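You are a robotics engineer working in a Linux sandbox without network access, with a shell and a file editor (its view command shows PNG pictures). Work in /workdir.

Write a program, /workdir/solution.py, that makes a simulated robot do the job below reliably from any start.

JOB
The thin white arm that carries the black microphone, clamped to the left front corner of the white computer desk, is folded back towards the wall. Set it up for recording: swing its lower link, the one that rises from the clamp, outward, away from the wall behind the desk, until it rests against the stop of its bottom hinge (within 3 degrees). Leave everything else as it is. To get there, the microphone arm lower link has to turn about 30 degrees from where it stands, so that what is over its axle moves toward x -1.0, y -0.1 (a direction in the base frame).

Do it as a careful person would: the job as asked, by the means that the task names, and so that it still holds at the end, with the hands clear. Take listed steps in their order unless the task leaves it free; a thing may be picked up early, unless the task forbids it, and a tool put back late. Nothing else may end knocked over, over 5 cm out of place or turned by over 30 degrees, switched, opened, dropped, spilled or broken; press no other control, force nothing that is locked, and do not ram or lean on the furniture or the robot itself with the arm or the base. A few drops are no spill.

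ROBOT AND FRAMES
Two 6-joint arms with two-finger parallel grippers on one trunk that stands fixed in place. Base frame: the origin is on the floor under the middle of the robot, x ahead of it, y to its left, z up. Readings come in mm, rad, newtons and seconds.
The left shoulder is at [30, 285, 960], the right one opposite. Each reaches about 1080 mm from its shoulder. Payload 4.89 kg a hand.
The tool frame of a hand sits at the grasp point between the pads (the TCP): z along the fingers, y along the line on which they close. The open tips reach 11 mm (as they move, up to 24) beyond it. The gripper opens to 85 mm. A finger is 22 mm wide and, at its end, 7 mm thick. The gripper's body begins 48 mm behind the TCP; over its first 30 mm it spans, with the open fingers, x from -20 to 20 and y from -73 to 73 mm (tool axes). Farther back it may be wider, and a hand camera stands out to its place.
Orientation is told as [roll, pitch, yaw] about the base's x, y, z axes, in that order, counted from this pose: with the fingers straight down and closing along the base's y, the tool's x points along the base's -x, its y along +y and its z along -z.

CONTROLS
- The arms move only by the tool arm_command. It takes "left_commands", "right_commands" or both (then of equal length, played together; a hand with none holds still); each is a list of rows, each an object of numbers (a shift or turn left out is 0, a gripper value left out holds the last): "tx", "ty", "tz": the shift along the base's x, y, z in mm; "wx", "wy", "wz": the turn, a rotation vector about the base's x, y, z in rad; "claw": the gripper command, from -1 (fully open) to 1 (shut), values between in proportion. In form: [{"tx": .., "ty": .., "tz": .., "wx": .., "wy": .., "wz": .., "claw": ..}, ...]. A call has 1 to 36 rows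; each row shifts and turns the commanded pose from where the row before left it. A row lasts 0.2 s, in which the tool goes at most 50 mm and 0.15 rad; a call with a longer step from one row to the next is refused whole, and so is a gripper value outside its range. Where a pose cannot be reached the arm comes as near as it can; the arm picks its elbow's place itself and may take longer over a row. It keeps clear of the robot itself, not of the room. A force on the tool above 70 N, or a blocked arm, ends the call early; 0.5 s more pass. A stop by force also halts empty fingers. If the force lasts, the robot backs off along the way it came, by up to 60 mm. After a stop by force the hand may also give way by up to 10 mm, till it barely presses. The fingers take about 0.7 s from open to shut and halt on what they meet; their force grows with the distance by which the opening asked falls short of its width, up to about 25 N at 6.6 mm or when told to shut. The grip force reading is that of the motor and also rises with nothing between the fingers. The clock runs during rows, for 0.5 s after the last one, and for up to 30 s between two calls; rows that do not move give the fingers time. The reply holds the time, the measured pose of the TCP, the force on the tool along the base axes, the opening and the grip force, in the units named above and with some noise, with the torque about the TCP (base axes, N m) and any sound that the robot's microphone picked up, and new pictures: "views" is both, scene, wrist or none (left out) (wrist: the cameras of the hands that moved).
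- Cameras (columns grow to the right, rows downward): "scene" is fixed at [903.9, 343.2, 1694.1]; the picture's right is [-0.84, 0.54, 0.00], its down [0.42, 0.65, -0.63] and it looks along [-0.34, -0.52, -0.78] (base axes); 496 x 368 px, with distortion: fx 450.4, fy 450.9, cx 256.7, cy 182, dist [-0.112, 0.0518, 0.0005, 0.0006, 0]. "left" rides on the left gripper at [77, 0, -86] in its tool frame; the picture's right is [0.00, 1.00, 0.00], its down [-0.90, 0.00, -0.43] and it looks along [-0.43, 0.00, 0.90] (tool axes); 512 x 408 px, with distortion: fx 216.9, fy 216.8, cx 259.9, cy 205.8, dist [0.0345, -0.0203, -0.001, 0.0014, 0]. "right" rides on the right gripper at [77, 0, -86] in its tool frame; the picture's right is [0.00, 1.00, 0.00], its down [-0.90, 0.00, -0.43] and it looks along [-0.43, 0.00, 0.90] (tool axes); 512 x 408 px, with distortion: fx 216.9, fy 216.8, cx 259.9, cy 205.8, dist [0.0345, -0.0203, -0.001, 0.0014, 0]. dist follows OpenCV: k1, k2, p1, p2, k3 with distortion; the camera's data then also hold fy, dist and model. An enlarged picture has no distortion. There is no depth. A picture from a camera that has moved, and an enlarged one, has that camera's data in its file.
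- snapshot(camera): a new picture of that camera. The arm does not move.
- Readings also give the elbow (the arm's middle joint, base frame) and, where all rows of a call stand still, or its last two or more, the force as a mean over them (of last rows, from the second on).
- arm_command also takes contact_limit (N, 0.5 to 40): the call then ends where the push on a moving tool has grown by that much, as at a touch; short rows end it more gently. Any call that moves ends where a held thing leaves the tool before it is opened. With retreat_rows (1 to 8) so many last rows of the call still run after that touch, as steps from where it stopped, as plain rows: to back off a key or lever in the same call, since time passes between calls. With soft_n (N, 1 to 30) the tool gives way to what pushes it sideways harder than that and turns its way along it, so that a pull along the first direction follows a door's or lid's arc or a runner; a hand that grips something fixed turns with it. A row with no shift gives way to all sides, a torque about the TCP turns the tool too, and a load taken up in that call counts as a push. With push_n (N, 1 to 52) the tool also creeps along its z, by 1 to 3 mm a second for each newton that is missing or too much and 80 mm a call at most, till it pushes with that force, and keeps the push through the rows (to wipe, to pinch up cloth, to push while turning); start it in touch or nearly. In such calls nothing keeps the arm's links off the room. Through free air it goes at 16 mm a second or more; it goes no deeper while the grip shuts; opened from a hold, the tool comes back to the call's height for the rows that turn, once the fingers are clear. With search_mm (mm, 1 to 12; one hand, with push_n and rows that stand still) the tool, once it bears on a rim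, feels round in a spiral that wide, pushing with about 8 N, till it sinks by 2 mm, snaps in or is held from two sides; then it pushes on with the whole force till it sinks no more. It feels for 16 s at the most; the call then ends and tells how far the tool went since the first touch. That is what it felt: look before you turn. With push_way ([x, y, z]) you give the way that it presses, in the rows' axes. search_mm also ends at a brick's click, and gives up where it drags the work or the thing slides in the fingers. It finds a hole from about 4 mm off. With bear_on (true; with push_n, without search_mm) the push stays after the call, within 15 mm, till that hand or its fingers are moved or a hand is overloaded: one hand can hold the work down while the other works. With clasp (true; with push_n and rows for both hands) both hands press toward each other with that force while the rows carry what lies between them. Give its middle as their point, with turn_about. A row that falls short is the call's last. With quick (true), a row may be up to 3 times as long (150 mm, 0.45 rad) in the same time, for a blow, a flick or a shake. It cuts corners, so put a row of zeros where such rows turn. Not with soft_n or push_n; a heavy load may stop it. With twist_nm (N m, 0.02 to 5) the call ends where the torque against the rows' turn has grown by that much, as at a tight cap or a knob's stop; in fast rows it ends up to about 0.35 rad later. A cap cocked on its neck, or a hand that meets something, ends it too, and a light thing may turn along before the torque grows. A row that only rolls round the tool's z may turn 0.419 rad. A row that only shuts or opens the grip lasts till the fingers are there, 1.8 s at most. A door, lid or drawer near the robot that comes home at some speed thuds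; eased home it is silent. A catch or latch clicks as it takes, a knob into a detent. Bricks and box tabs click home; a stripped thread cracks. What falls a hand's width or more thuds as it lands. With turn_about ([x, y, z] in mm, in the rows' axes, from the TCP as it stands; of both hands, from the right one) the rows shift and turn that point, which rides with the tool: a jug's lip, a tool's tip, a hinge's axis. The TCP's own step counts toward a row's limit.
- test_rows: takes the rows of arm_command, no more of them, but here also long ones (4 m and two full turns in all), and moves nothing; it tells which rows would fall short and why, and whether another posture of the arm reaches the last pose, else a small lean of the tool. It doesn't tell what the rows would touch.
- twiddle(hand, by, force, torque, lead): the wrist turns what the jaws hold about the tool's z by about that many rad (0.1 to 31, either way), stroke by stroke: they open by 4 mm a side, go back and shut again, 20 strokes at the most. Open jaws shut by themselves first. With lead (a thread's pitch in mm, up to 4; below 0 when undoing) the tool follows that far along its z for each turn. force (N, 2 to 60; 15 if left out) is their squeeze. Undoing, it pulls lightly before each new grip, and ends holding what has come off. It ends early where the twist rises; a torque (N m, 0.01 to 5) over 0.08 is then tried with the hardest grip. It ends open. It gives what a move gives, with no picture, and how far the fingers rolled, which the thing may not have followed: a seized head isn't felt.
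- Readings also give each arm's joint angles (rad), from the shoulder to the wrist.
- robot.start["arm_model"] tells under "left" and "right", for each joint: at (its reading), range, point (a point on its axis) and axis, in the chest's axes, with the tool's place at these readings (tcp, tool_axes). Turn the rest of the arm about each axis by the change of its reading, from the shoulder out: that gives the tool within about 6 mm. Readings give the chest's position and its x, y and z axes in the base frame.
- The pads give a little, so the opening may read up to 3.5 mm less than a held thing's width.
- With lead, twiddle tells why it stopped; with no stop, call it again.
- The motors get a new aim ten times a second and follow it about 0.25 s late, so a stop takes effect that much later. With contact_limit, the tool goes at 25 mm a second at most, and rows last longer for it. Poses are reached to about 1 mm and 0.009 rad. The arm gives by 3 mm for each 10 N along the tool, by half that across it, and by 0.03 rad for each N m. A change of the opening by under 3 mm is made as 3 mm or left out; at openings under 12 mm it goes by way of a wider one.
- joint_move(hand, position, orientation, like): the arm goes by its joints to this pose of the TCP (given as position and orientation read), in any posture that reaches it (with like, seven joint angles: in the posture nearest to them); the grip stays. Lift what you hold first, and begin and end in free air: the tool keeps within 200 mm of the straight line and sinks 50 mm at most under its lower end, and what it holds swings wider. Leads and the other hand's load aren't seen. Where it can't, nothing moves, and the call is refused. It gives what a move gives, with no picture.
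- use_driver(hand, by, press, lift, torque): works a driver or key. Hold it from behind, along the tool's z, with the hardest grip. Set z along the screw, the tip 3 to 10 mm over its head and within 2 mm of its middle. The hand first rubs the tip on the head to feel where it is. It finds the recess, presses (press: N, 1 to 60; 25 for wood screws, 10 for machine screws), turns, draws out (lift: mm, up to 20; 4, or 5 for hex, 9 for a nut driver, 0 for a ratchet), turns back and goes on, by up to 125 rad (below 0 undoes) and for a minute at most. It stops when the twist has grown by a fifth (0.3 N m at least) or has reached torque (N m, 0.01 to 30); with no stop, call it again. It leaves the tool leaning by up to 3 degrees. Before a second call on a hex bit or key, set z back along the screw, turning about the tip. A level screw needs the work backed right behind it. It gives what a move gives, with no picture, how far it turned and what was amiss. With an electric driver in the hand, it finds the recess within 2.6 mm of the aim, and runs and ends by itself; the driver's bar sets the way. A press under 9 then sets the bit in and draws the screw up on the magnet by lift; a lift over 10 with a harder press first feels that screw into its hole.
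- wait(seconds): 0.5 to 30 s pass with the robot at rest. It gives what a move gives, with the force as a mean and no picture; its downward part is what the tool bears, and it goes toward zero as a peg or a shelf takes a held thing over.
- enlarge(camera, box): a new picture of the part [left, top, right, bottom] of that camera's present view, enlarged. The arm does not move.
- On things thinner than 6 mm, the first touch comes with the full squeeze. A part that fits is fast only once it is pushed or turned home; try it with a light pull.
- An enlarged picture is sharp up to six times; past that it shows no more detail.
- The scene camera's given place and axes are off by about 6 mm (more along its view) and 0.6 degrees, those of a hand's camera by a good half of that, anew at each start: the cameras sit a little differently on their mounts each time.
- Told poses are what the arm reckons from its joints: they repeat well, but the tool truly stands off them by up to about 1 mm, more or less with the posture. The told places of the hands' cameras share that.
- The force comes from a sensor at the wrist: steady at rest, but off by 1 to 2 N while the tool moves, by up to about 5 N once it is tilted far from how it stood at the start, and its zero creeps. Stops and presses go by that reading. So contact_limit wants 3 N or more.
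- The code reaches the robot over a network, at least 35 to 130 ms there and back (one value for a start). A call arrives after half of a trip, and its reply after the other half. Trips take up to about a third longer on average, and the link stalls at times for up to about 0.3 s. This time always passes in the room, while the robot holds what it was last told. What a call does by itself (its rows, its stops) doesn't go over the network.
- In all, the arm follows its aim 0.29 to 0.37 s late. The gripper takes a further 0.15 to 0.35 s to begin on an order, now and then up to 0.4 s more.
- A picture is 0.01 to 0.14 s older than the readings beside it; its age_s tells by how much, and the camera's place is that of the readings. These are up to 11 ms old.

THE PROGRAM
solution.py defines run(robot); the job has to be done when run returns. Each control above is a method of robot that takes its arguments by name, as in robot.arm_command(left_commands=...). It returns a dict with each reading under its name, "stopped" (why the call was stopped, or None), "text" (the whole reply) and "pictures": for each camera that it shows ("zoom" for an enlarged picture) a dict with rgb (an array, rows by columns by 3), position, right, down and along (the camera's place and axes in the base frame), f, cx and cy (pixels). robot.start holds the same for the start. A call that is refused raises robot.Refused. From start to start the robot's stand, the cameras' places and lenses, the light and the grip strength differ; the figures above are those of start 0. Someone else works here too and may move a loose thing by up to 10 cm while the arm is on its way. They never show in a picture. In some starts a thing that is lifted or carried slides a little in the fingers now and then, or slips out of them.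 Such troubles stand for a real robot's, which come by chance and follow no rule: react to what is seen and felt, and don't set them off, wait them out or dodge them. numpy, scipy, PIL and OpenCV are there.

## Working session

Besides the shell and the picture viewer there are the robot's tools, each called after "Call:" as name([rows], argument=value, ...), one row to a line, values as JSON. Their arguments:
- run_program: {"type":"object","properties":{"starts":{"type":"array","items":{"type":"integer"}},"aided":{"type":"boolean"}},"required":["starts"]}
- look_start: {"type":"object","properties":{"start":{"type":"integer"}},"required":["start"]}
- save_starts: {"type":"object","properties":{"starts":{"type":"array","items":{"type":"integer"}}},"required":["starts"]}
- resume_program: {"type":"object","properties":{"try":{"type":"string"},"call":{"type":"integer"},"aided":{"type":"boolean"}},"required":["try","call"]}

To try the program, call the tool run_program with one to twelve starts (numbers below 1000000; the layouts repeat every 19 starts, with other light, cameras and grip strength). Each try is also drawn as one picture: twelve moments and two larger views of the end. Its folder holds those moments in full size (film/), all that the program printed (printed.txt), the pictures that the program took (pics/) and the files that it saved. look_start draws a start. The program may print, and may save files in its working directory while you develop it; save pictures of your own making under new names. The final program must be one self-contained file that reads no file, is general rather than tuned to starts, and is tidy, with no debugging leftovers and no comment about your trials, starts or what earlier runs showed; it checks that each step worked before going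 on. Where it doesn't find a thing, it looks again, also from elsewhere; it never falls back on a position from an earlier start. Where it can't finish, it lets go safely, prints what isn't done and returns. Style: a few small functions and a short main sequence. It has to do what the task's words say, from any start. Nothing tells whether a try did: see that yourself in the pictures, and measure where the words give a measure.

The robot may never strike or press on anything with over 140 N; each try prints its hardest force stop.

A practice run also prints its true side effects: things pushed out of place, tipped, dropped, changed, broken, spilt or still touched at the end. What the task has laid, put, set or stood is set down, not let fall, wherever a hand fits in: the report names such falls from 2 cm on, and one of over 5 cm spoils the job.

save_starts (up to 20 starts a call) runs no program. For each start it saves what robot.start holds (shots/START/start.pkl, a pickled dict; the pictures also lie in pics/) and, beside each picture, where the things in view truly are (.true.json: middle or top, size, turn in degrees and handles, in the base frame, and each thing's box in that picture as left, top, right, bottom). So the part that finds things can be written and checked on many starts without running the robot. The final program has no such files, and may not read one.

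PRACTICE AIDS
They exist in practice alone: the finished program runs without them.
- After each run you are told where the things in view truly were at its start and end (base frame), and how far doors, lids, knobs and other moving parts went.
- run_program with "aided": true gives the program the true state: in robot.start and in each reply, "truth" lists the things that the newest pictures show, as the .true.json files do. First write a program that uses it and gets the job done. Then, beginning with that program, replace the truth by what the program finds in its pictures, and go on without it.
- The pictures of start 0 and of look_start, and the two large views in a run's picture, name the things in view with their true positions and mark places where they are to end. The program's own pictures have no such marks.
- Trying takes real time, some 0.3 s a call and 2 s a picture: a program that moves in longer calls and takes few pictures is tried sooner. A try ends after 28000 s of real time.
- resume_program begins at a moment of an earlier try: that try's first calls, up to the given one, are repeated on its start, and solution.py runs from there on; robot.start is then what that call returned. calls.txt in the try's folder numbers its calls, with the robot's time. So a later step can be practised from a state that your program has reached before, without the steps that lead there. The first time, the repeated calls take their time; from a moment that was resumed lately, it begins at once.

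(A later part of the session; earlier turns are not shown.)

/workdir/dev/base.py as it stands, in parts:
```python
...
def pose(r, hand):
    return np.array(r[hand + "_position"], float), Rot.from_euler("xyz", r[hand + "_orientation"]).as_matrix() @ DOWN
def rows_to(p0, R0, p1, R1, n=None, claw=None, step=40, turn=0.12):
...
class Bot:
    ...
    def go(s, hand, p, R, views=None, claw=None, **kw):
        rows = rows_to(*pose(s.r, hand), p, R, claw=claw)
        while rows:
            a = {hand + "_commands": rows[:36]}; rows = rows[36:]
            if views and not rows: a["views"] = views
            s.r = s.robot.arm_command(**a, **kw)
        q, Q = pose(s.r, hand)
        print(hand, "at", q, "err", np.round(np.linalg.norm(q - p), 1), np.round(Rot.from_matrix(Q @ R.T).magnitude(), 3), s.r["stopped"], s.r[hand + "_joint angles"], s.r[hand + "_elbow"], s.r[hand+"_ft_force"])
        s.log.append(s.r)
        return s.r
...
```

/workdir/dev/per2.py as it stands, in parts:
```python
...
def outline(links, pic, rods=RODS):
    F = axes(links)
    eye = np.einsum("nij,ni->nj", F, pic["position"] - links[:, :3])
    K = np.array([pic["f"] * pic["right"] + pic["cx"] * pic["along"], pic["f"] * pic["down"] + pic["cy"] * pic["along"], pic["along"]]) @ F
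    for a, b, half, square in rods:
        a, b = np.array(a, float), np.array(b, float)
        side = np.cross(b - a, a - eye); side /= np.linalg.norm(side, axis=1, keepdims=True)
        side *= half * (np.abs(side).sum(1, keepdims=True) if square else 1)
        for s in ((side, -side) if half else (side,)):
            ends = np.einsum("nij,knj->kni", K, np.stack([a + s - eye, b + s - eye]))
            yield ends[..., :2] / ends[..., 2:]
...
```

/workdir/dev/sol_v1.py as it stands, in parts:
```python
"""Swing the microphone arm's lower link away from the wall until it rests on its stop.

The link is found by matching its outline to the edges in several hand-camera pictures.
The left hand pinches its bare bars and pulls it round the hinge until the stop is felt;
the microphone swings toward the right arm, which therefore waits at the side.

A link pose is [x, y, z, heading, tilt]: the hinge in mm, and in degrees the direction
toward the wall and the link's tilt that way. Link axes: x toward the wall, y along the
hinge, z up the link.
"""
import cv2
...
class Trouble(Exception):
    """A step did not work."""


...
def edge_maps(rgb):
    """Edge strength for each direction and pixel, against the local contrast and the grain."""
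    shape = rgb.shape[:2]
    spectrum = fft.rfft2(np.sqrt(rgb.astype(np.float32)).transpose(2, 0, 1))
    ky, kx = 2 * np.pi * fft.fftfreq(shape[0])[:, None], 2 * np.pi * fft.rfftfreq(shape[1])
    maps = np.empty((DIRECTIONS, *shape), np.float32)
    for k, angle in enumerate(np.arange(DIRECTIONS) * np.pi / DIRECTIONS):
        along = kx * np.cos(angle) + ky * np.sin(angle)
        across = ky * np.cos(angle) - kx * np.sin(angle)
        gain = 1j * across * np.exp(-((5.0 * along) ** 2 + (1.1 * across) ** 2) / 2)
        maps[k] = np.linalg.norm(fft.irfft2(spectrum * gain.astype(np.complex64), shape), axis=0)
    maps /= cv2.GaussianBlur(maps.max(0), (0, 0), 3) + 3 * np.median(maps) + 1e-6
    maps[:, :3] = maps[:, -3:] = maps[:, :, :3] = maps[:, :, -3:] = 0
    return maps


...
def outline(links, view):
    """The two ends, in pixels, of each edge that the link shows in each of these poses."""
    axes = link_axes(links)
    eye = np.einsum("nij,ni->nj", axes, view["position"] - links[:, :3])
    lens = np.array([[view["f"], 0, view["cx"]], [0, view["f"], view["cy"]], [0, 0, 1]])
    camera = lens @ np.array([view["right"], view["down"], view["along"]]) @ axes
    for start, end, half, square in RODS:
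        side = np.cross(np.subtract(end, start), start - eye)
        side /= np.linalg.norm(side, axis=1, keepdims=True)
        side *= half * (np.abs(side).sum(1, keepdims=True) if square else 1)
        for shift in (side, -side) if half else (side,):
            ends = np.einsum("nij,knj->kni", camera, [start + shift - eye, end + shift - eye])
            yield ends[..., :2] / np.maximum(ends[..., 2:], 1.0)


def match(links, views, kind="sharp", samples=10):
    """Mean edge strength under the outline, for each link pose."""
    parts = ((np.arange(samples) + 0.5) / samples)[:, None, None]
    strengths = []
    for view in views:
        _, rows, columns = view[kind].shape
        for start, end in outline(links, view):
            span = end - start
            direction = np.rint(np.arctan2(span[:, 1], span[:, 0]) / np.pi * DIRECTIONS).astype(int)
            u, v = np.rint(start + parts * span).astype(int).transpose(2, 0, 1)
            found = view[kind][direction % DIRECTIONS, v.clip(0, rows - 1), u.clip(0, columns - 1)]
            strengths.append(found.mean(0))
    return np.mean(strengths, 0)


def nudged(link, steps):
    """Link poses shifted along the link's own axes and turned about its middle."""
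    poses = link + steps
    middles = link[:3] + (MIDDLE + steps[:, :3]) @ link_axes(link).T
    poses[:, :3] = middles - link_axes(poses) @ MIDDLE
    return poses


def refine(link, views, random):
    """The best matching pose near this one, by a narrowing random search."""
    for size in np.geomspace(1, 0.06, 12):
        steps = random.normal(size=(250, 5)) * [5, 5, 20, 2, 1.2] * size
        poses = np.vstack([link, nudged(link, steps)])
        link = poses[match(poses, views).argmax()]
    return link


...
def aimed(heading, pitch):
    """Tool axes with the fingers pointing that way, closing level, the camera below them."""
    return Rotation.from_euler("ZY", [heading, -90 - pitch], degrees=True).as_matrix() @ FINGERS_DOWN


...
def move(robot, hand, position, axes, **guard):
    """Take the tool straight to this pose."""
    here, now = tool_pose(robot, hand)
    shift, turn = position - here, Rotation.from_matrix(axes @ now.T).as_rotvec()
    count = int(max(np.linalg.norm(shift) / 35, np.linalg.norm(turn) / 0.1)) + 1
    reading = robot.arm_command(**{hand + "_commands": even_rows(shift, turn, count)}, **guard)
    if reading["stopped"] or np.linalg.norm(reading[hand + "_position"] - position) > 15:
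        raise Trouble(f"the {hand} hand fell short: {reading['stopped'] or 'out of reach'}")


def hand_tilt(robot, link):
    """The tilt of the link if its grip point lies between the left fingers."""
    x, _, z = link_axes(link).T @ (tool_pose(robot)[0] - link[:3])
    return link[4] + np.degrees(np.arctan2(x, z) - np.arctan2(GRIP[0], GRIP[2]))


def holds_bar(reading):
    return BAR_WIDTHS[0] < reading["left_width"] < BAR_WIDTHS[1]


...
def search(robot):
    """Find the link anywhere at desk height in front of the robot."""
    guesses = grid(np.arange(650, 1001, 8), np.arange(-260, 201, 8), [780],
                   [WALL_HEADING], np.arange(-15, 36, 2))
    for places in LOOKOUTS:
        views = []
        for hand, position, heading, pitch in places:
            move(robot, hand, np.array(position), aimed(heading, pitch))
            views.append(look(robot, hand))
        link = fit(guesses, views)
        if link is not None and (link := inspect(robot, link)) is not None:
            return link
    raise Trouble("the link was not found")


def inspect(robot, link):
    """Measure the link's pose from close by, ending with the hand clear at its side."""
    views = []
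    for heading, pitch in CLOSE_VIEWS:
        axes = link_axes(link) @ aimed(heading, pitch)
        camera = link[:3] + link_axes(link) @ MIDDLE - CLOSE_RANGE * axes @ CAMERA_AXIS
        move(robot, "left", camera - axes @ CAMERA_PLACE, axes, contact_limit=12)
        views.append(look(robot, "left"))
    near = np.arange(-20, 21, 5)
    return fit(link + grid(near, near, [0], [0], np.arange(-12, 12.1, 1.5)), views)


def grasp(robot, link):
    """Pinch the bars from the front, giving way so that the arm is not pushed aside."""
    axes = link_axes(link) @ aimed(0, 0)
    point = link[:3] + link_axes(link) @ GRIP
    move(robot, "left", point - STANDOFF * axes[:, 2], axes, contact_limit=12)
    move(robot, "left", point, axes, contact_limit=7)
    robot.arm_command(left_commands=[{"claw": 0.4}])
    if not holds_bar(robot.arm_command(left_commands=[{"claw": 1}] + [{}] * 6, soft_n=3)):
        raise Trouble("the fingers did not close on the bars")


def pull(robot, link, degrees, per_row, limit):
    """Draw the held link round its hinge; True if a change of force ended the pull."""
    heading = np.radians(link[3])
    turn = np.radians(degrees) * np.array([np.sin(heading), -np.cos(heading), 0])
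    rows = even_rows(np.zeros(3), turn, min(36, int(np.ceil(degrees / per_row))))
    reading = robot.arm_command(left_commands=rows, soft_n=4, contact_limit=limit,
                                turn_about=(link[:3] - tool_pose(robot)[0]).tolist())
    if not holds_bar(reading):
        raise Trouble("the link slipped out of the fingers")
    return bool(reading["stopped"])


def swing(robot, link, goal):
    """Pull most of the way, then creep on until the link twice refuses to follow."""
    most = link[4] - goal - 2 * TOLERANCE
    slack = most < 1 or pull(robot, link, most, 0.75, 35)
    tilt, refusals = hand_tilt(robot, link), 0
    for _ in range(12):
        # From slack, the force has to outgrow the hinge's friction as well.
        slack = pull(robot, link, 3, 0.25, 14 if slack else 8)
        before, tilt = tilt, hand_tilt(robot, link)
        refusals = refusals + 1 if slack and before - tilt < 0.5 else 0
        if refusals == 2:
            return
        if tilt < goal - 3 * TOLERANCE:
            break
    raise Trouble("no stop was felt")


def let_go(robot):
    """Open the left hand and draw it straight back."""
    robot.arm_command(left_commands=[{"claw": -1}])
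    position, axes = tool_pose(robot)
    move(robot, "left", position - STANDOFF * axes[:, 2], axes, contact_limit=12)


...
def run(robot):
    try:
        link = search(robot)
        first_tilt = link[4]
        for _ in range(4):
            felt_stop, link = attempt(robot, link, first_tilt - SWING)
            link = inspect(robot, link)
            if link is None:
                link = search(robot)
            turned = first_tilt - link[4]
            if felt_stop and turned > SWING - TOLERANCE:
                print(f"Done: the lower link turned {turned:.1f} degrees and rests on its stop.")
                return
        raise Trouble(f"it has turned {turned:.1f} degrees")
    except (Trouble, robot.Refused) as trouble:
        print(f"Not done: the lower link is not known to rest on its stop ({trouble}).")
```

```bash
cd /workdir && cat > solution.py <<'E'
"""Swing the microphone arm's lower link away from the wall until it rests on its stop.

The link is found by matching its outline to the edges in several hand-camera pictures.
The left hand pinches its bare bars and pulls it round the hinge until the stop is felt;
the microphone swings toward the right arm, which therefore waits at the side.

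A link pose is [x, y, z, heading, tilt]: the hinge in mm, and in degrees the direction
toward the wall and the link's tilt that way. Link axes: x toward the wall, y along the
hinge, z up the link.
"""
import cv2
import numpy as np
from scipy import fft
from scipy.spatial.transform import Rotation

SWING, TOLERANCE = 30.0, 3.0  # degrees
WALL_HEADING = np.degrees(np.arctan2(0.1, 1.0))
ATTEMPTS = 4

# The link's shape, as rods in link axes: from, to, half width, square in section.
RODS = [
    ((0, 0, 20), (0, 0, 165), 5.5, True),  # front bar
    ((0, 0, 165), (0, 0, 312), 5.5, True),
    ((25, 0, 32), (25, 0, 170), 4.7, True),  # rear bar
    ((25, 0, 170), (25, 0, 314), 4.7, True),
    ((0, 15.8, 41), (0, 15.8, 154), 4.3, False),  # springs and their cross pin
    ((0, -15.8, 41), (0, -15.8, 154), 4.3, False),
    ((0, -21, 156), (0, 21, 156), 1.5, False),
    ((-10, 7, 316), (43, 7, 314), 0, False),  # rims of the elbow plates
    ((-10, -7, 316), (43, -7, 314), 0, False),
    ((43, 7, 314), (37, 7, 375), 0, False),
    ((43, -7, 314), (37, -7, 375), 0, False),
]
SIDE_LEAN = Rotation.from_euler("x", 0.6, degrees=True).as_matrix()  # bars against hinge
MIDDLE = np.array([0.0, 0.0, 175.0])
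GRIP = np.array([9.0, 0.0, 275.0])  # bare bars, between the spring wires and the plates
BAR_WIDTHS = (7.0, 15.0)
OPEN_WIDTH = 60.0
STANDOFF = 130.0

# Sets of places to search from: hand, position, heading, pitch.
LOOKOUTS = [
    [("right", (520, -460, 1060), 48, -42), ("left", (640, 320, 1060), -52, -42),
     ("left", (560, 130, 1060), -24, -42)],
    [("right", (470, -440, 1100), 38, -45), ("left", (560, 360, 1100), -40, -45),
     ("left", (500, 130, 1080), -12, -42)],
]
CLOSE_VIEWS = [(0, -20), (-30, -27), (-60, -35)]  # heading and pitch in link axes
CLOSE_RANGE = 320.0
CAMERA_PLACE, CAMERA_AXIS = np.array([77.0, 0, -86.0]), np.array([-0.43, 0, 0.90])
VIEW_BOX = [100, 85, 412, 335]
DIRECTIONS = 36
MIN_CLARITY = 1.5  # edge strength under the outline against that beside it

FINGERS_DOWN = np.diag([-1.0, 1.0, -1.0])
ROW_KEYS = ("tx", "ty", "tz", "wx", "wy", "wz")


class Trouble(Exception):
    """A step did not work."""


# ---- Seeing ----

def link_axes(links):
    return Rotation.from_euler("ZY", links[..., 3:], degrees=True).as_matrix() @ SIDE_LEAN


def grid(*values):
    return np.stack(np.meshgrid(*values), -1).reshape(-1, len(values)).astype(float)


def edge_maps(rgb):
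    """Edge strength for each direction and pixel, against the local contrast and the grain."""
    shape = rgb.shape[:2]
    spectrum = fft.rfft2(np.sqrt(rgb.astype(np.float32)).transpose(2, 0, 1))
    ky, kx = 2 * np.pi * fft.fftfreq(shape[0])[:, None], 2 * np.pi * fft.rfftfreq(shape[1])
    maps = np.empty((DIRECTIONS, *shape), np.float32)
    for k, angle in enumerate(np.arange(DIRECTIONS) * np.pi / DIRECTIONS):
        along = kx * np.cos(angle) + ky * np.sin(angle)
        across = ky * np.cos(angle) - kx * np.sin(angle)
        gain = 1j * across * np.exp(-((5.0 * along) ** 2 + (1.1 * across) ** 2) / 2)
        maps[k] = np.linalg.norm(fft.irfft2(spectrum * gain.astype(np.complex64), shape), axis=0)
    maps /= cv2.GaussianBlur(maps.max(0), (0, 0), 3) + 3 * np.median(maps) + 1e-6
    maps[:, :3] = maps[:, -3:] = maps[:, :, :3] = maps[:, :, -3:] = 0
    return maps


def outline(links, view):
    """The two ends, in pixels, of each edge that the link shows in each of these poses."""
    axes = link_axes(links)
    eye = np.einsum("nij,ni->nj", axes, view["position"] - links[:, :3])
    lens = np.array([[view["f"], 0, view["cx"]], [0, view["f"], view["cy"]], [0, 0, 1]])
    camera = lens @ np.array([view["right"], view["down"], view["along"]]) @ axes
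    for start, end, half, square in RODS:
        side = np.cross(np.subtract(end, start), start - eye)
        side /= np.linalg.norm(side, axis=1, keepdims=True)
        side *= half * (np.abs(side).sum(1, keepdims=True) if square else 1)
        for shift in (side, -side) if half else (side,):
            ends = np.einsum("nij,knj->kni", camera, [start + shift - eye, end + shift - eye])
            yield ends[..., :2] / np.maximum(ends[..., 2:], 1.0)


def match(links, views, kind="sharp", samples=10):
    """Mean edge strength under the outline, for each link pose."""
    parts = ((np.arange(samples) + 0.5) / samples)[:, None, None]
    strengths = []
    for view in views:
        _, rows, columns = view[kind].shape
        for start, end in outline(links, view):
            span = end - start
            direction = np.rint(np.arctan2(span[:, 1], span[:, 0]) / np.pi * DIRECTIONS).astype(int)
            u, v = np.rint(start + parts * span).astype(int).transpose(2, 0, 1)
            found = view[kind][direction % DIRECTIONS, v.clip(0, rows - 1), u.clip(0, columns - 1)]
            strengths.append(found.mean(0))
    return np.mean(strengths, 0)


def nudged(link, steps):
    """Link poses shifted along the link's own axes and turned about its middle."""
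    poses = link + steps
    middles = link[:3] + (MIDDLE + steps[:, :3]) @ link_axes(link).T
    poses[:, :3] = middles - link_axes(poses) @ MIDDLE
    return poses


def refine(link, views, random):
    """The best matching pose near this one, by a narrowing random search."""
    for size in np.geomspace(1, 0.06, 12):
        steps = random.normal(size=(250, 5)) * [5, 5, 20, 2, 1.2] * size
        poses = np.vstack([link, nudged(link, steps)])
        link = poses[match(poses, views).argmax()]
    return link


def fit(guesses, views):
    """The best link pose near one of the guesses; it has to stand out in every view."""
    random = np.random.default_rng(0)
    likely = guesses[np.argsort(-match(guesses, views, "blurred", samples=5))[:16]]
    poses = np.array([refine(guess, views, random) for guess in likely])
    link = poses[match(poses, views).argmax()]
    beside = nudged(link, random.normal(size=(300, 5)) * [30, 30, 30, 0, 0])
    for view in views:
        if match(link[None], [view])[0] <= MIN_CLARITY * match(beside, [view]).mean():
            raise Trouble("the link does not show clearly")
    return link


# ---- Moving ----

def aimed(heading, pitch):
    """Tool axes with the fingers pointing that way, closing level, the camera below them."""
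    turn = Rotation.from_euler("ZY", [heading, -90 - pitch], degrees=True)
    return turn.as_matrix() @ FINGERS_DOWN


def tool_pose(robot, hand="left"):
    reading = robot.wait(seconds=0.5)
    turn = Rotation.from_euler("xyz", reading[hand + "_orientation"])
    return np.array(reading[hand + "_position"]), turn.as_matrix() @ FINGERS_DOWN


def even_rows(shift, turn, count):
    return [dict(zip(ROW_KEYS, (np.r_[shift, turn] / count).tolist()))] * count


def move(robot, hand, position, axes, limit=12):
    """Take the tool straight to this pose; if it touches something or falls short, back off."""
    here, now = tool_pose(robot, hand)
    shift, turn = position - here, Rotation.from_matrix(axes @ now.T).as_rotvec()
    rows = even_rows(shift, turn, int(max(np.linalg.norm(shift) / 35, np.linalg.norm(turn) / 0.1)) + 1)
    reading = robot.arm_command(**{hand + "_commands": rows}, contact_limit=limit)
    reached = np.array(reading[hand + "_position"])
    if reading["stopped"] or np.linalg.norm(reached - position) > 15:
        back = (here - reached) * 25 / max(np.linalg.norm(here - reached), 25)
        robot.arm_command(**{hand + "_commands": even_rows(back, np.zeros(3), 2)})
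        raise Trouble(f"the {hand} hand fell short: {reading['stopped'] or 'out of reach'}")


def look(robot, hand, position, axes):
    """An undistorted picture from this tool pose, with its sharp and its blurred edge maps."""
    move(robot, hand, position, axes)
    view = robot.enlarge(camera=hand, box=VIEW_BOX)["pictures"]["zoom"]
    sharp = edge_maps(view["rgb"])
    blurred = np.array([cv2.GaussianBlur(m, (0, 0), 2.5) for m in sharp])
    return dict(view, sharp=sharp, blurred=blurred)


def hand_tilt(robot, link):
    """The tilt of the link if its grip point lies between the left fingers."""
    x, _, z = link_axes(link).T @ (tool_pose(robot)[0] - link[:3])
    return link[4] + np.degrees(np.arctan2(x, z) - np.arctan2(GRIP[0], GRIP[2]))


def check_hold(reading):
    if not BAR_WIDTHS[0] < reading["left_width"] < BAR_WIDTHS[1]:
        raise Trouble("the bars are not between the fingers")


# ---- The steps ----

def search(robot):
    """Find the link anywhere at desk height in front of the robot."""
    guesses = grid(np.arange(650, 1001, 8), np.arange(-260, 201, 8), [780],
                   [WALL_HEADING], np.arange(-15, 36, 2))
    for places in LOOKOUTS:
        try:
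            views = [look(robot, hand, np.array(position), aimed(heading, pitch))
                     for hand, position, heading, pitch in places]
            return inspect(robot, fit(guesses, views))
        except Trouble as trouble:
            print(f"Not found from there: {trouble}.")
    raise Trouble("the link was not found")


def inspect(robot, link):
    """Measure the link's pose from close by, ending with the hand clear at its side."""
    views = []
    for heading, pitch in CLOSE_VIEWS:
        axes = link_axes(link) @ aimed(heading, pitch)
        camera = link[:3] + link_axes(link) @ MIDDLE - CLOSE_RANGE * axes @ CAMERA_AXIS
        views.append(look(robot, "left", camera - axes @ CAMERA_PLACE, axes))
    near = np.arange(-20, 21, 5)
    return fit(link + grid(near, near, [0], [0], np.arange(-12, 12.1, 1.5)), views)


def grasp(robot, link):
    """Pinch the bars from the front, giving way so that the arm is not pushed aside."""
    axes = link_axes(link) @ aimed(0, 0)
    point = link[:3] + link_axes(link) @ GRIP
    move(robot, "left", point - STANDOFF * axes[:, 2], axes)
    move(robot, "left", point, axes, limit=7)
    robot.arm_command(left_commands=[{"claw": 0.4}])
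    check_hold(robot.arm_command(left_commands=[{"claw": 1}] + [{}] * 6, soft_n=3))


def pull(robot, link, degrees, per_row, limit):
    """Draw the held link round its hinge; True if a change of force ended the pull."""
    heading = np.radians(link[3])
    turn = np.radians(degrees) * np.array([np.sin(heading), -np.cos(heading), 0])
    rows = even_rows(np.zeros(3), turn, min(36, int(np.ceil(degrees / per_row))))
    reading = robot.arm_command(left_commands=rows, soft_n=4, contact_limit=limit,
                                turn_about=(link[:3] - tool_pose(robot)[0]).tolist())
    check_hold(reading)
    return bool(reading["stopped"])


def swing(robot, link, goal):
    """Pull most of the way, then creep on until the link twice refuses to follow."""
    most = link[4] - goal - 2 * TOLERANCE
    slack = most < 1 or pull(robot, link, most, 0.75, 35)
    tilt, refusals = hand_tilt(robot, link), 0
    for _ in range(12):
        # From slack, the force has to outgrow the hinge's friction as well.
        slack = pull(robot, link, 3, 0.25, 14 if slack else 8)
        before, tilt = tilt, hand_tilt(robot, link)
        refusals = refusals + 1 if slack and before - tilt < 0.5 else 0
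        if refusals == 2:
            return
        if tilt < goal - 3 * TOLERANCE:
            break
    raise Trouble("no stop was felt")


def let_go(robot):
    """Open the left hand and draw it straight back."""
    if robot.arm_command(left_commands=[{"claw": -1}])["left_width"] < OPEN_WIDTH:
        if robot.wait(seconds=2)["left_width"] < OPEN_WIDTH:
            raise Trouble("the fingers did not open")
    position, axes = tool_pose(robot)
    move(robot, "left", position - STANDOFF * axes[:, 2], axes)


def attempt(robot, link, goal):
    """Grasp, swing, let go and look: whether the stop was felt, and the link's new pose."""
    held = felt_stop = False
    try:
        grasp(robot, link)
        held = True
        swing(robot, link, goal)
        felt_stop = True
    except (Trouble, robot.Refused) as trouble:
        print(f"Letting go: {trouble}.")
    expected = np.r_[link[:4], hand_tilt(robot, link)] if held else link
    let_go(robot)
    try:
        return felt_stop, inspect(robot, expected)
    except Trouble:
        return felt_stop, search(robot)


def run(robot):
    try:
        link = search(robot)
        first_tilt = link[4]
        for _ in range(ATTEMPTS):
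            felt_stop, link = attempt(robot, link, first_tilt - SWING)
            turned = first_tilt - link[4]
            if felt_stop and turned > SWING - TOLERANCE:
                print(f"Done: the lower link turned {turned:.1f} degrees and rests on its stop.")
                return
        raise Trouble(f"it has turned {turned:.1f} degrees")
    except (Trouble, robot.Refused) as trouble:
        print(f"Not done: the lower link is not known to rest on its stop ({trouble}).")
E
python - <<'E'
s=open('/workdir/solution.py').read()
s=s.replace('''    rows = even_rows(shift, turn, int(max(np.linalg.norm(shift) / 35, np.linalg.norm(turn) / 0.1)) + 1)
    reading = robot.arm_command(**{hand + "_commands": rows}, contact_limit=limit)
''','''    count = int(max(np.linalg.norm(shift) / 35, np.linalg.norm(turn) / 0.1)) + 1
    reading = robot.arm_command(**{hand + "_commands": even_rows(shift, turn, count)},
                                contact_limit=limit)
''')
open('/workdir/solution.py','w').write(s)
E
cp solution.py dev/sol_v2.py
cat > dev/hackA.py <<'E'

# test: first lookout fails, grasp misses once, link lost half way, after-look fails
_fit,_grasp,_pull=fit,grasp,pull
N=dict(fit=0,grasp=0,pull=0)
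def fit(guesses,views):
    N['fit']+=1
    l=_fit(guesses,views)
    b=nudged(l,np.random.default_rng(1).normal(size=(300,5))*[30,30,30,0,0])
    print('fit',N['fit'],l.round(1),[round(float(match(l[None],[v])[0]/match(b,[v]).mean()),2) for v in views])
    if N['fit'] in (1,6): raise Trouble('forced')
    return l
def grasp(robot,link):
    N['grasp']+=1
    if N['grasp']==1: link=np.r_[link[:3]-45*link_axes(link)[:,0],link[3:]]
    _grasp(robot,link)
def pull(robot,link,degrees,per_row,limit):
    N['pull']+=1
    if N['pull']==1:
        _pull(robot,link,11,per_row,limit); raise Trouble('forced slip')
    r=_pull(robot,link,degrees,per_row,limit); print('pull',round(degrees,1),limit,r); return r
E
cat dev/sol_v2.py dev/hackA.py > solution.py; python -c "import solution"
```

```text
(no output)
```

Call:
run_program(starts=[3,4,5])

```text
start 3: the program ran to its end; ended at 358 s after 127 calls; force stops 0; side effects: none; picture: runs/010_start3/film.png
truly, at the start (base frame, mm): microphone arm lower link middle [891.0, -55.0, 976.0], turned to 20.0 degrees (shut -10.0, open 25.0); microphone cable middle [694.0, -105.0, 1340.0]
truly, at the end (base frame, mm): microphone arm lower link middle [786.0, -63.0, 988.0], turned to -10.0 degrees (shut -10.0, open 25.0); game controller left stick middle [731.0, 102.0, 754.0], turned to 0.0 degrees (shut 0.0, open 22.0); game controller right stick middle [771.0, 33.0, 754.0], turned to 0.0 degrees (shut 0.0, open 22.0); game controller middle [734.0, 66.0, 724.0], turned -81.0 degrees; black scent bottle middle [748.0, 175.0, 744.0], turned -90.0 degrees; microphone arm swivel middle [815.0, -59.0, 788.0], turned to 0.2 degrees (shut -50.0, open 35.0); white gaming headset middle [885.0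, 51.0, 783.0], turned -90.0 degrees; microphone cable middle [434.0, -126.0, 1201.0]; microphone cable to the interface middle [922.0, -93.0, 758.0]; white power bank middle [925.0, 200.0, 707.0], turned -70.0 degrees; headset cable middle [918.0, 233.0, 705.0]; audio interface low cut key middle [955.0, -156.0, 796.0], slid to -0.0 (shut 0.0, open 2.0)
truly, parts that move: microphone arm lower link turns from -10 (shut) to 25 (open) degrees: 20 at the start, -10 to 20 on the way, -10 at the end; game controller left stick turns from 0 (shut) to 22 (open) degrees: 0 at the start, 0 to 0 on the way, 0 at the end; game controller right stick turns from 0 (shut) to 22 (open) degrees: 0 at the start, 0 to 0 on the way, 0 at the end; game controller A button slides from 0 (shut) to 1 (open) mm: -0 at the start, -0 to -0 on the way, -0 at the end; game controller link button slides from 0 (shut) to 1 (open) mm: -0 at the start, -0 to -0 on the way, -0 at the end; game controller B button slides from 0 (shut) to 1 (open) mm: -0 at the start, -0 to -0 on the way, -0 at the end; game controller C button slides from 0 (shut) to 1 (open) mm: -0 at the start, -0 to -0 on the way, -0 at the end; game controller D button slides from 0 (shut) to 1 (open) mm: -0 at the start, -0 to -0 on the way, -0 at the end
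fit 1 [814.7 -54.4 781.4   3.1  19.1] [1.88, 1.69, 1.73]
Not found from there: forced.
fit 2 [814.6 -54.2 782.9   2.8  19.1] [1.91, 1.58, 1.83]
fit 3 [816.9 -58.  781.6   3.8  18.9] [2.95, 2.07, 2.33]
Letting go: the bars are not between the fingers.
fit 4 [816.  -58.  782.1   3.8  19.1] [3.12, 2.08, 2.2]
Letting go: forced slip.
fit 5 [817.2 -58.2 781.8   4.2   9.4] [2.79, 2.2, 2.16]
pull 14.6 35 False
pull 3 8 True
pull 3 14 False
pull 3 8 False
pull 3 8 True
pull 3 14 True
pull 3 14 True
fit 6 [818.9 -58.1 783.6   4.2 -11.6] [2.59, 2.13, 2.29]
fit 7 [814.1 -56.9 782.3   7.5 -10.4] [1.78, 2.18, 1.9]
fit 8 [817.8 -57.2 783.8   5.9 -11.3] [2.72, 2.12, 2.29]
Done: the lower link turned 30.1 degrees and rests on its stop.

start 4: the program ran to its end; ended at 351 s after 124 calls; force stops 0; side effects: none; picture: runs/010_start4/film.png
truly, at the start (base frame, mm): microphone arm lower link middle [891.0, -5.0, 976.0], turned to 20.0 degrees (shut -10.0, open 25.0); microphone cable middle [694.0, -55.0, 1340.0]
truly, at the end (base frame, mm): microphone arm lower link middle [786.0, -14.0, 988.0], turned to -10.0 degrees (shut -10.0, open 25.0); game controller left stick middle [731.0, 152.0, 754.0], turned to 0.0 degrees (shut 0.0, open 22.0); game controller right stick middle [771.0, 83.0, 754.0], turned to 0.0 degrees (shut 0.0, open 22.0); game controller middle [734.0, 116.0, 724.0], turned -81.0 degrees; black scent bottle middle [748.0, 225.0, 744.0], turned -90.0 degrees; microphone arm swivel middle [815.0, -9.0, 788.0], turned to 1.7 degrees (shut -50.0, open 35.0); white gaming headset middle [885.0, 101.0, 783.0], turned -90.0 degrees; microphone cable middle [436.0, -86.0, 1201.0]; microphone cable to the interface middle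 [922.0, -43.0, 758.0]; white power bank middle [925.0, 250.0, 707.0], turned -70.0 degrees; headset cable middle [918.0, 283.0, 705.0]; audio interface low cut key middle [955.0, -106.0, 796.0], slid to -0.0 (shut 0.0, open 2.0)
truly, parts that move: microphone arm lower link turns from -10 (shut) to 25 (open) degrees: 20 at the start, -10 to 20.1 on the way, -10 at the end; game controller left stick turns from 0 (shut) to 22 (open) degrees: 0 at the start, 0 to 0 on the way, 0 at the end; game controller right stick turns from 0 (shut) to 22 (open) degrees: 0 at the start, 0 to 0 on the way, 0 at the end; game controller A button slides from 0 (shut) to 1 (open) mm: -0 at the start, -0 to -0 on the way, -0 at the end; game controller link button slides from 0 (shut) to 1 (open) mm: -0 at the start, -0 to -0 on the way, -0 at the end; game controller B button slides from 0 (shut) to 1 (open) mm: -0 at the start, -0 to -0 on the way, -0 at the end; game controller C button slides from 0 (shut) to 1 (open) mm: -0 at the start, -0 to -0 on the way, -0 at the end; game controller D button slides from 0 (shut) to 1 (open) mm: -0 at the start, -0 to -0 on the way, -0 at the end
fit 1 [817.5  -6.  790.1   4.3  19. ] [1.81, 1.98, 1.96]
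Not found from there: forced.
fit 2 [814.7  -6.4 788.1   3.7  19.4] [2.19, 1.82, 1.83]
fit 3 [818.6  -6.2 785.2   4.5  19.1] [3.12, 2.15, 2.25]
Letting go: the bars are not between the fingers.
fit 4 [818.6  -6.  785.1   4.6  19.1] [3.05, 2.26, 2.18]
Letting go: forced slip.
fit 5 [819.1  -6.1 786.5   5.8   9.1] [2.93, 2.24, 2.15]
pull 14.0 35 False
pull 3 8 False
pull 3 8 False
pull 3 8 True
pull 3 14 True
pull 3 14 True
fit 6 [819.1  -5.8 788.4   5.  -11.4] [2.83, 2.04, 2.44]
fit 7 [816.5  -6.  787.4   6.8 -10.9] [2.04, 2.35, 1.8]
fit 8 [818.7  -5.2 788.7   5.2 -11.5] [3.14, 2.08, 2.44]
Done: the lower link turned 30.6 degrees and rests on its stop.

start 5: the program ran to its end; ended at 354 s after 124 calls; force stops 0; side effects: none; picture: runs/010_start5/film.png
truly, at the start (base frame, mm): microphone arm lower link middle [941.0, -5.0, 976.0], turned to 20.0 degrees (shut -10.0, open 25.0); microphone cable middle [744.0, -55.0, 1340.0]
truly, at the end (base frame, mm): microphone arm lower link middle [836.0, -13.0, 988.0], turned to -10.0 degrees (shut -10.0, open 25.0); game controller left stick middle [781.0, 152.0, 754.0], turned to 0.0 degrees (shut 0.0, open 22.0); game controller right stick middle [821.0, 83.0, 754.0], turned to 0.0 degrees (shut 0.0, open 22.0); game controller middle [784.0, 116.0, 724.0], turned -81.0 degrees; black scent bottle middle [798.0, 225.0, 744.0], turned -90.0 degrees; microphone arm swivel middle [865.0, -9.0, 788.0], turned to -0.4 degrees (shut -50.0, open 35.0); white gaming headset middle [935.0, 101.0, 783.0], turned -90.0 degrees; microphone cable middle [483.0, -72.0, 1201.0]; microphone cable to the interface middle [972.0, -43.0, 758.0]; white power bank middle [975.0, 250.0, 707.0],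 turned -70.0 degrees; headset cable middle [968.0, 283.0, 705.0]; audio interface low cut key middle [1005.0, -106.0, 796.0], slid to -0.0 (shut 0.0, open 2.0)
truly, parts that move: microphone arm lower link turns from -10 (shut) to 25 (open) degrees: 20 at the start, -10 to 20.1 on the way, -10 at the end; game controller left stick turns from 0 (shut) to 22 (open) degrees: 0 at the start, 0 to 0 on the way, 0 at the end; game controller right stick turns from 0 (shut) to 22 (open) degrees: 0 at the start, 0 to 0 on the way, 0 at the end; game controller A button slides from 0 (shut) to 1 (open) mm: -0 at the start, -0 to -0 on the way, -0 at the end; game controller link button slides from 0 (shut) to 1 (open) mm: -0 at the start, -0 to -0 on the way, -0 at the end; game controller B button slides from 0 (shut) to 1 (open) mm: -0 at the start, -0 to -0 on the way, -0 at the end; game controller C button slides from 0 (shut) to 1 (open) mm: -0 at the start, -0 to -0 on the way, -0 at the end; game controller D button slides from 0 (shut) to 1 (open) mm: -0 at the start, -0 to -0 on the way, -0 at the end
fit 1 [863.9 -11.9 785.4   4.   19.6] [1.99, 1.78, 1.85]
Not found from there: forced.
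fit 2 [862.7 -12.1 784.9   4.3  19.8] [1.91, 1.76, 1.73]
fit 3 [864.8 -12.  783.2   4.4  19.3] [3.12, 2.15, 2.16]
Letting go: the bars are not between the fingers.
fit 4 [865.4 -12.1 782.9   4.7  19. ] [3.07, 2.19, 2.05]
Letting go: forced slip.
fit 5 [866.4 -11.9 783.4   4.7   9.5] [2.86, 2.17, 2.09]
pull 14.1 35 False
pull 3 8 False
pull 3 8 False
pull 3 8 True
pull 3 14 True
pull 3 14 True
fit 6 [866.6 -11.  784.9   3.3 -11.4] [2.7, 2.04, 2.35]
fit 7 [863.9 -11.6 786.6   4.5 -10.6] [2.0, 2.27, 1.88]
fit 8 [865.8 -11.4 785.    2.7 -11.1] [2.69, 2.1, 2.44]
Done: the lower link turned 30.4 degrees and rests on its stop.
```

```bash
cd /workdir && cp dev/sol_v2.py solution.py; for d in runs/007_*; do echo $d; cut -c1-170 $d/printed.txt | sed -n 1,5p; done
```

```text
runs/007_start10
err [-1.4  1.   2.7 -0.1]
grip  {'lower link': 20.1, 'swivel': 0.7} hand 21.4 pyr [-19.9   4.1   0.2] F [-0.5 -1.6 -0.9] 10.8 37.0
pull 24  {'lower link': -2.7, 'swivel': 1.6} hand -1.6 pyr [3.9 4.6 0.7] F [ 4.9  1.  11.3] 10.8 36.6
pull 13 stopped in row 22 (left hand): the force on the tool changed {'lower link': -10.0, 'swivel': 1.6} hand -9.1 pyr [11.8  4.6  0.8] F [-0.2 -0.2  1.8] 10.8 36.8
pull 3 stopped in row 6 (left hand): the force on the tool changed  {'lower link': -10.0, 'swivel': 1.6} hand -9.1 pyr [12.   4.5  0.8] F [-0.2 -2.4  2.4] 10.8 36.4
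runs/007_start11
err [-1.3 -1.6 -4.   0.7]
grip  {'lower link': 20.0, 'swivel': -0.1} hand 21.4 pyr [-20.    4.7   0.7] F [2.  2.7 0.7] 11.2 43.0
pull 24  {'lower link': -3.3, 'swivel': 0.2} hand -1.8 pyr [4.7 2.9 0.8] F [4.3 5.2 8.4] 10.9 43.9
pull 13 stopped in row 22 (left hand): the force on the tool changed {'lower link': -10.0, 'swivel': 0.2} hand -8.4 pyr [11.6  2.9  0.9] F [ 0.6  4.2 -0.5] 10.9 43.8
pull 3 stopped in row 6 (left hand): the force on the tool changed  {'lower link': -10.0, 'swivel': 0.2} hand -8.4 pyr [11.9  2.9  0.9] F [ 2.1  3.7 -0.3] 10.9 44.0
runs/007_start3
err [2.8 2.  1.9 0.5]
grip  {'lower link': 20.0, 'swivel': 1.2} hand 21.3 pyr [-19.8   4.5   0.2] F [-0.  -1.2 -2.7] 10.8 22.5
pull 24  {'lower link': -2.3, 'swivel': 2.2} hand -1.4 pyr [2.8 5.3 0.7] F [2.7 2.2 8.6] 10.8 22.4
pull 13 stopped in row 24 (left hand): the force on the tool changed {'lower link': -10.0, 'swivel': 2.2} hand -9.2 pyr [11.2  5.1  0.9] F [-2.7  1.1  0. ] 10.8 23.1
pull 3 stopped in row 6 (left hand): the force on the tool changed  {'lower link': -10.0, 'swivel': 2.2} hand -9.2 pyr [11.6  5.1  0.8] F [-3.6  1.4  0.2] 10.8 22.8
runs/007_start4
err [ 1.1  0.5 -3.1  0.7]
grip  {'lower link': 20.1, 'swivel': 0.6} hand 21.4 pyr [-19.9   4.7   0.4] F [-0.6  0.5  0.1] 10.8 35.2
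pull 24  {'lower link': -3.1, 'swivel': 0.8} hand -1.6 pyr [3.8 4.8 0.7] F [ 2.5  2.6 12.3] 10.8 34.3
pull 13 stopped in row 22 (left hand): the force on the tool changed {'lower link': -10.0, 'swivel': 0.9} hand -8.5 pyr [11.3  3.9  0.8] F [-1.1  2.2  2.3] 10.8 34.5
pull 3 stopped in row 6 (left hand): the force on the tool changed  {'lower link': -10.0, 'swivel': 0.9} hand -8.5 pyr [11.8  3.9  0.8] F [-0.5  1.8  1.7] 10.8 34.8
runs/007_start5
err [-1.7  1.5  1.3  0.5]
grip  {'lower link': 20.0} hand 21.3 pyr [-19.6   4.8   0.3] F [-2.6 -2.1 -5.4] 10.8 23.5
pull 24  {'lower link': -3.0} hand -1.9 pyr [4.3 4.9 0.7] F [1.  4.4 4.9] 10.8 24.1
pull 13 stopped in row 23 (left hand): the force on the tool changed {'lower link': -10.0} hand -9.0 pyr [11.9  5.   0.8] F [-5.1 -0.7 -1.9] 10.8 23.5
pull 3 stopped in row 6 (left hand): the force on the tool changed  {'lower link': -10.0} hand -9.0 pyr [12.2  5.   0.8] F [-5.7  0.7 -3.5] 10.8 23.8
runs/007_start6
err [-0.9 -1.   2.3  0.2]
grip  {'lower link': 20.0, 'swivel': -0.1} hand 21.3 pyr [-19.7   4.1   0.5] F [-0.6  0.6 -1.1] 11.2 31.5
pull 24  {'lower link': -2.9, 'swivel': 0.4} hand -2.0 pyr [4.2 3.2 0.7] F [3.7 2.1 9.2] 10.9 31.7
pull 13 stopped in row 23 (left hand): the force on the tool changed {'lower link': -10.0, 'swivel': 0.3} hand -9.2 pyr [12.3  3.1  0.9] F [-1.1  0.8  2.4] 10.9 31.4
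pull 3 stopped in row 6 (left hand): the force on the tool changed  {'lower link': -10.0, 'swivel': 0.3} hand -9.2 pyr [12.6  3.2  0.8] F [-0.9  2.2  3.8] 10.9 31.9
runs/007_start7
err [-2.3  1.1 -0.1 -0.8]
grip  {'lower link': 20.1, 'swivel': 0.6} hand 21.3 pyr [-19.7   4.1   0.3] F [-1.4 -3.6  1.7] 10.9 22.9
pull 24  {'lower link': -2.8, 'swivel': 1.3} hand -1.8 pyr [3.7 4.6 0.7] F [ 5.1 -2.1  9.1] 10.9 22.7
pull 13 stopped in row 15 (left hand): the force on the tool changed {'lower link': -8.0, 'swivel': 1.3} hand -7.0 pyr [9.1 4.2 0.8] F [ 1.3 -3.3 -7.4] 10.9 22.4
pull 3  {'lower link': -9.7, 'swivel': 1.3} hand -8.6 pyr [11.2  4.3  0.8] F [-0.3 -4.7  8.2] 10.9 22.8
runs/007_start8
err [ 0.3  0.7 -0.7  0.2]
grip  {'lower link': 20.1, 'swivel': 1.2} hand 21.3 pyr [-19.9   4.3   0.1] F [-0.1  0.2  1.4] 10.9 21.1
pull 24  {'lower link': -2.8, 'swivel': 2.0} hand -1.7 pyr [3.2 5.3 0.5] F [5.3 0.9 7.9] 10.9 20.9
pull 13 stopped in row 22 (left hand): the force on the tool changed {'lower link': -10.0, 'swivel': 2.0} hand -8.9 pyr [11.4  4.9  0.7] F [2.1 2.4 2.6] 10.9 20.7
pull 3 stopped in row 6 (left hand): the force on the tool changed  {'lower link': -10.0, 'swivel': 2.0} hand -8.9 pyr [11.8  4.9  0.7] F [2.  3.1 4.2] 10.9 20.7
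runs/007_start9
err [-1.9  1.4  0.2  0.2]
grip  {'lower link': 20.0, 'swivel': 0.9} hand 21.5 pyr [-19.4   4.    0.2] F [ 0.4 -0.3  1.3] 10.9 36.7
pull 24  {'lower link': -2.8, 'swivel': 1.8} hand -1.6 pyr [4.5 5.1 0.7] F [ 5.2  0.5 13. ] 10.9 37.0
pull 13 stopped in row 23 (left hand): the force on the tool changed {'lower link': -10.0, 'swivel': 1.9} hand -8.8 pyr [12.   5.   0.8] F [ 0.6 -0.6  3.3] 10.9 37.3
pull 3 stopped in row 6 (left hand): the force on the tool changed  {'lower link': -10.0, 'swivel': 1.9} hand -8.8 pyr [12.3  4.8  0.8] F [-0.8 -0.8  4. ] 10.9 36.8
```

View /workdir/runs/010_start3/film.png

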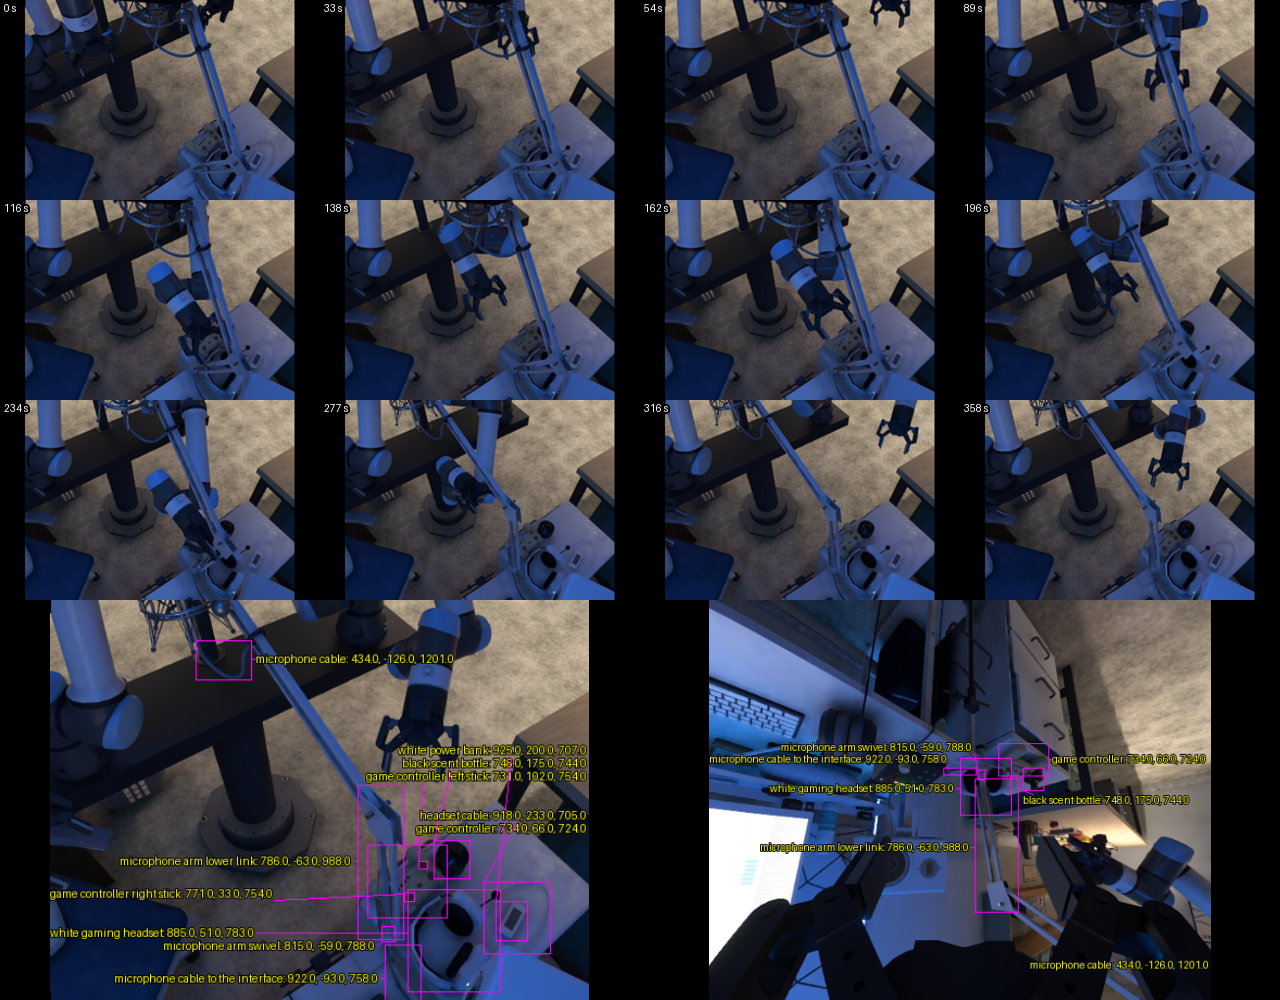

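```bash
cd /workdir && cp dev/sol_v2.py solution.py && python - <<'E'
s=open('solution.py').read()
def rep(a,b):
    global s
    assert s.count(a)==1,a
    s=s.replace(a,b)
rep("MIN_CLARITY = 1.5  # edge strength under the outline against that beside it\n",
    "FAR_CLARITY, CLOSE_CLARITY = 1.35, 1.5  # edge strength under the outline over that beside it\n")
rep("def fit(guesses, views):","def fit(guesses, views, clarity):")
rep("<= MIN_CLARITY *","<= clarity *")
rep("inspect(robot, fit(guesses, views))","inspect(robot, fit(guesses, views, FAR_CLARITY))")
rep("    return fit(link + grid(near, near, [0], [0], np.arange(-12, 12.1, 1.5)), views)\n",
    "    guesses = link + grid(near, near, [0], [0], np.arange(-12, 12.1, 1.5))\n    return fit(guesses, views, CLOSE_CLARITY)\n")
open('solution.py','w').write(s)
E
cp solution.py dev/sol_v3.py; python -c "import solution"; python -m pyflakes solution.py 2>/dev/null; awk 'length>101' solution.py; wc -l solution.py; grep -n -i "test\|forced\|truth\|open(" solution.py
```

```text
306 solution.py
```

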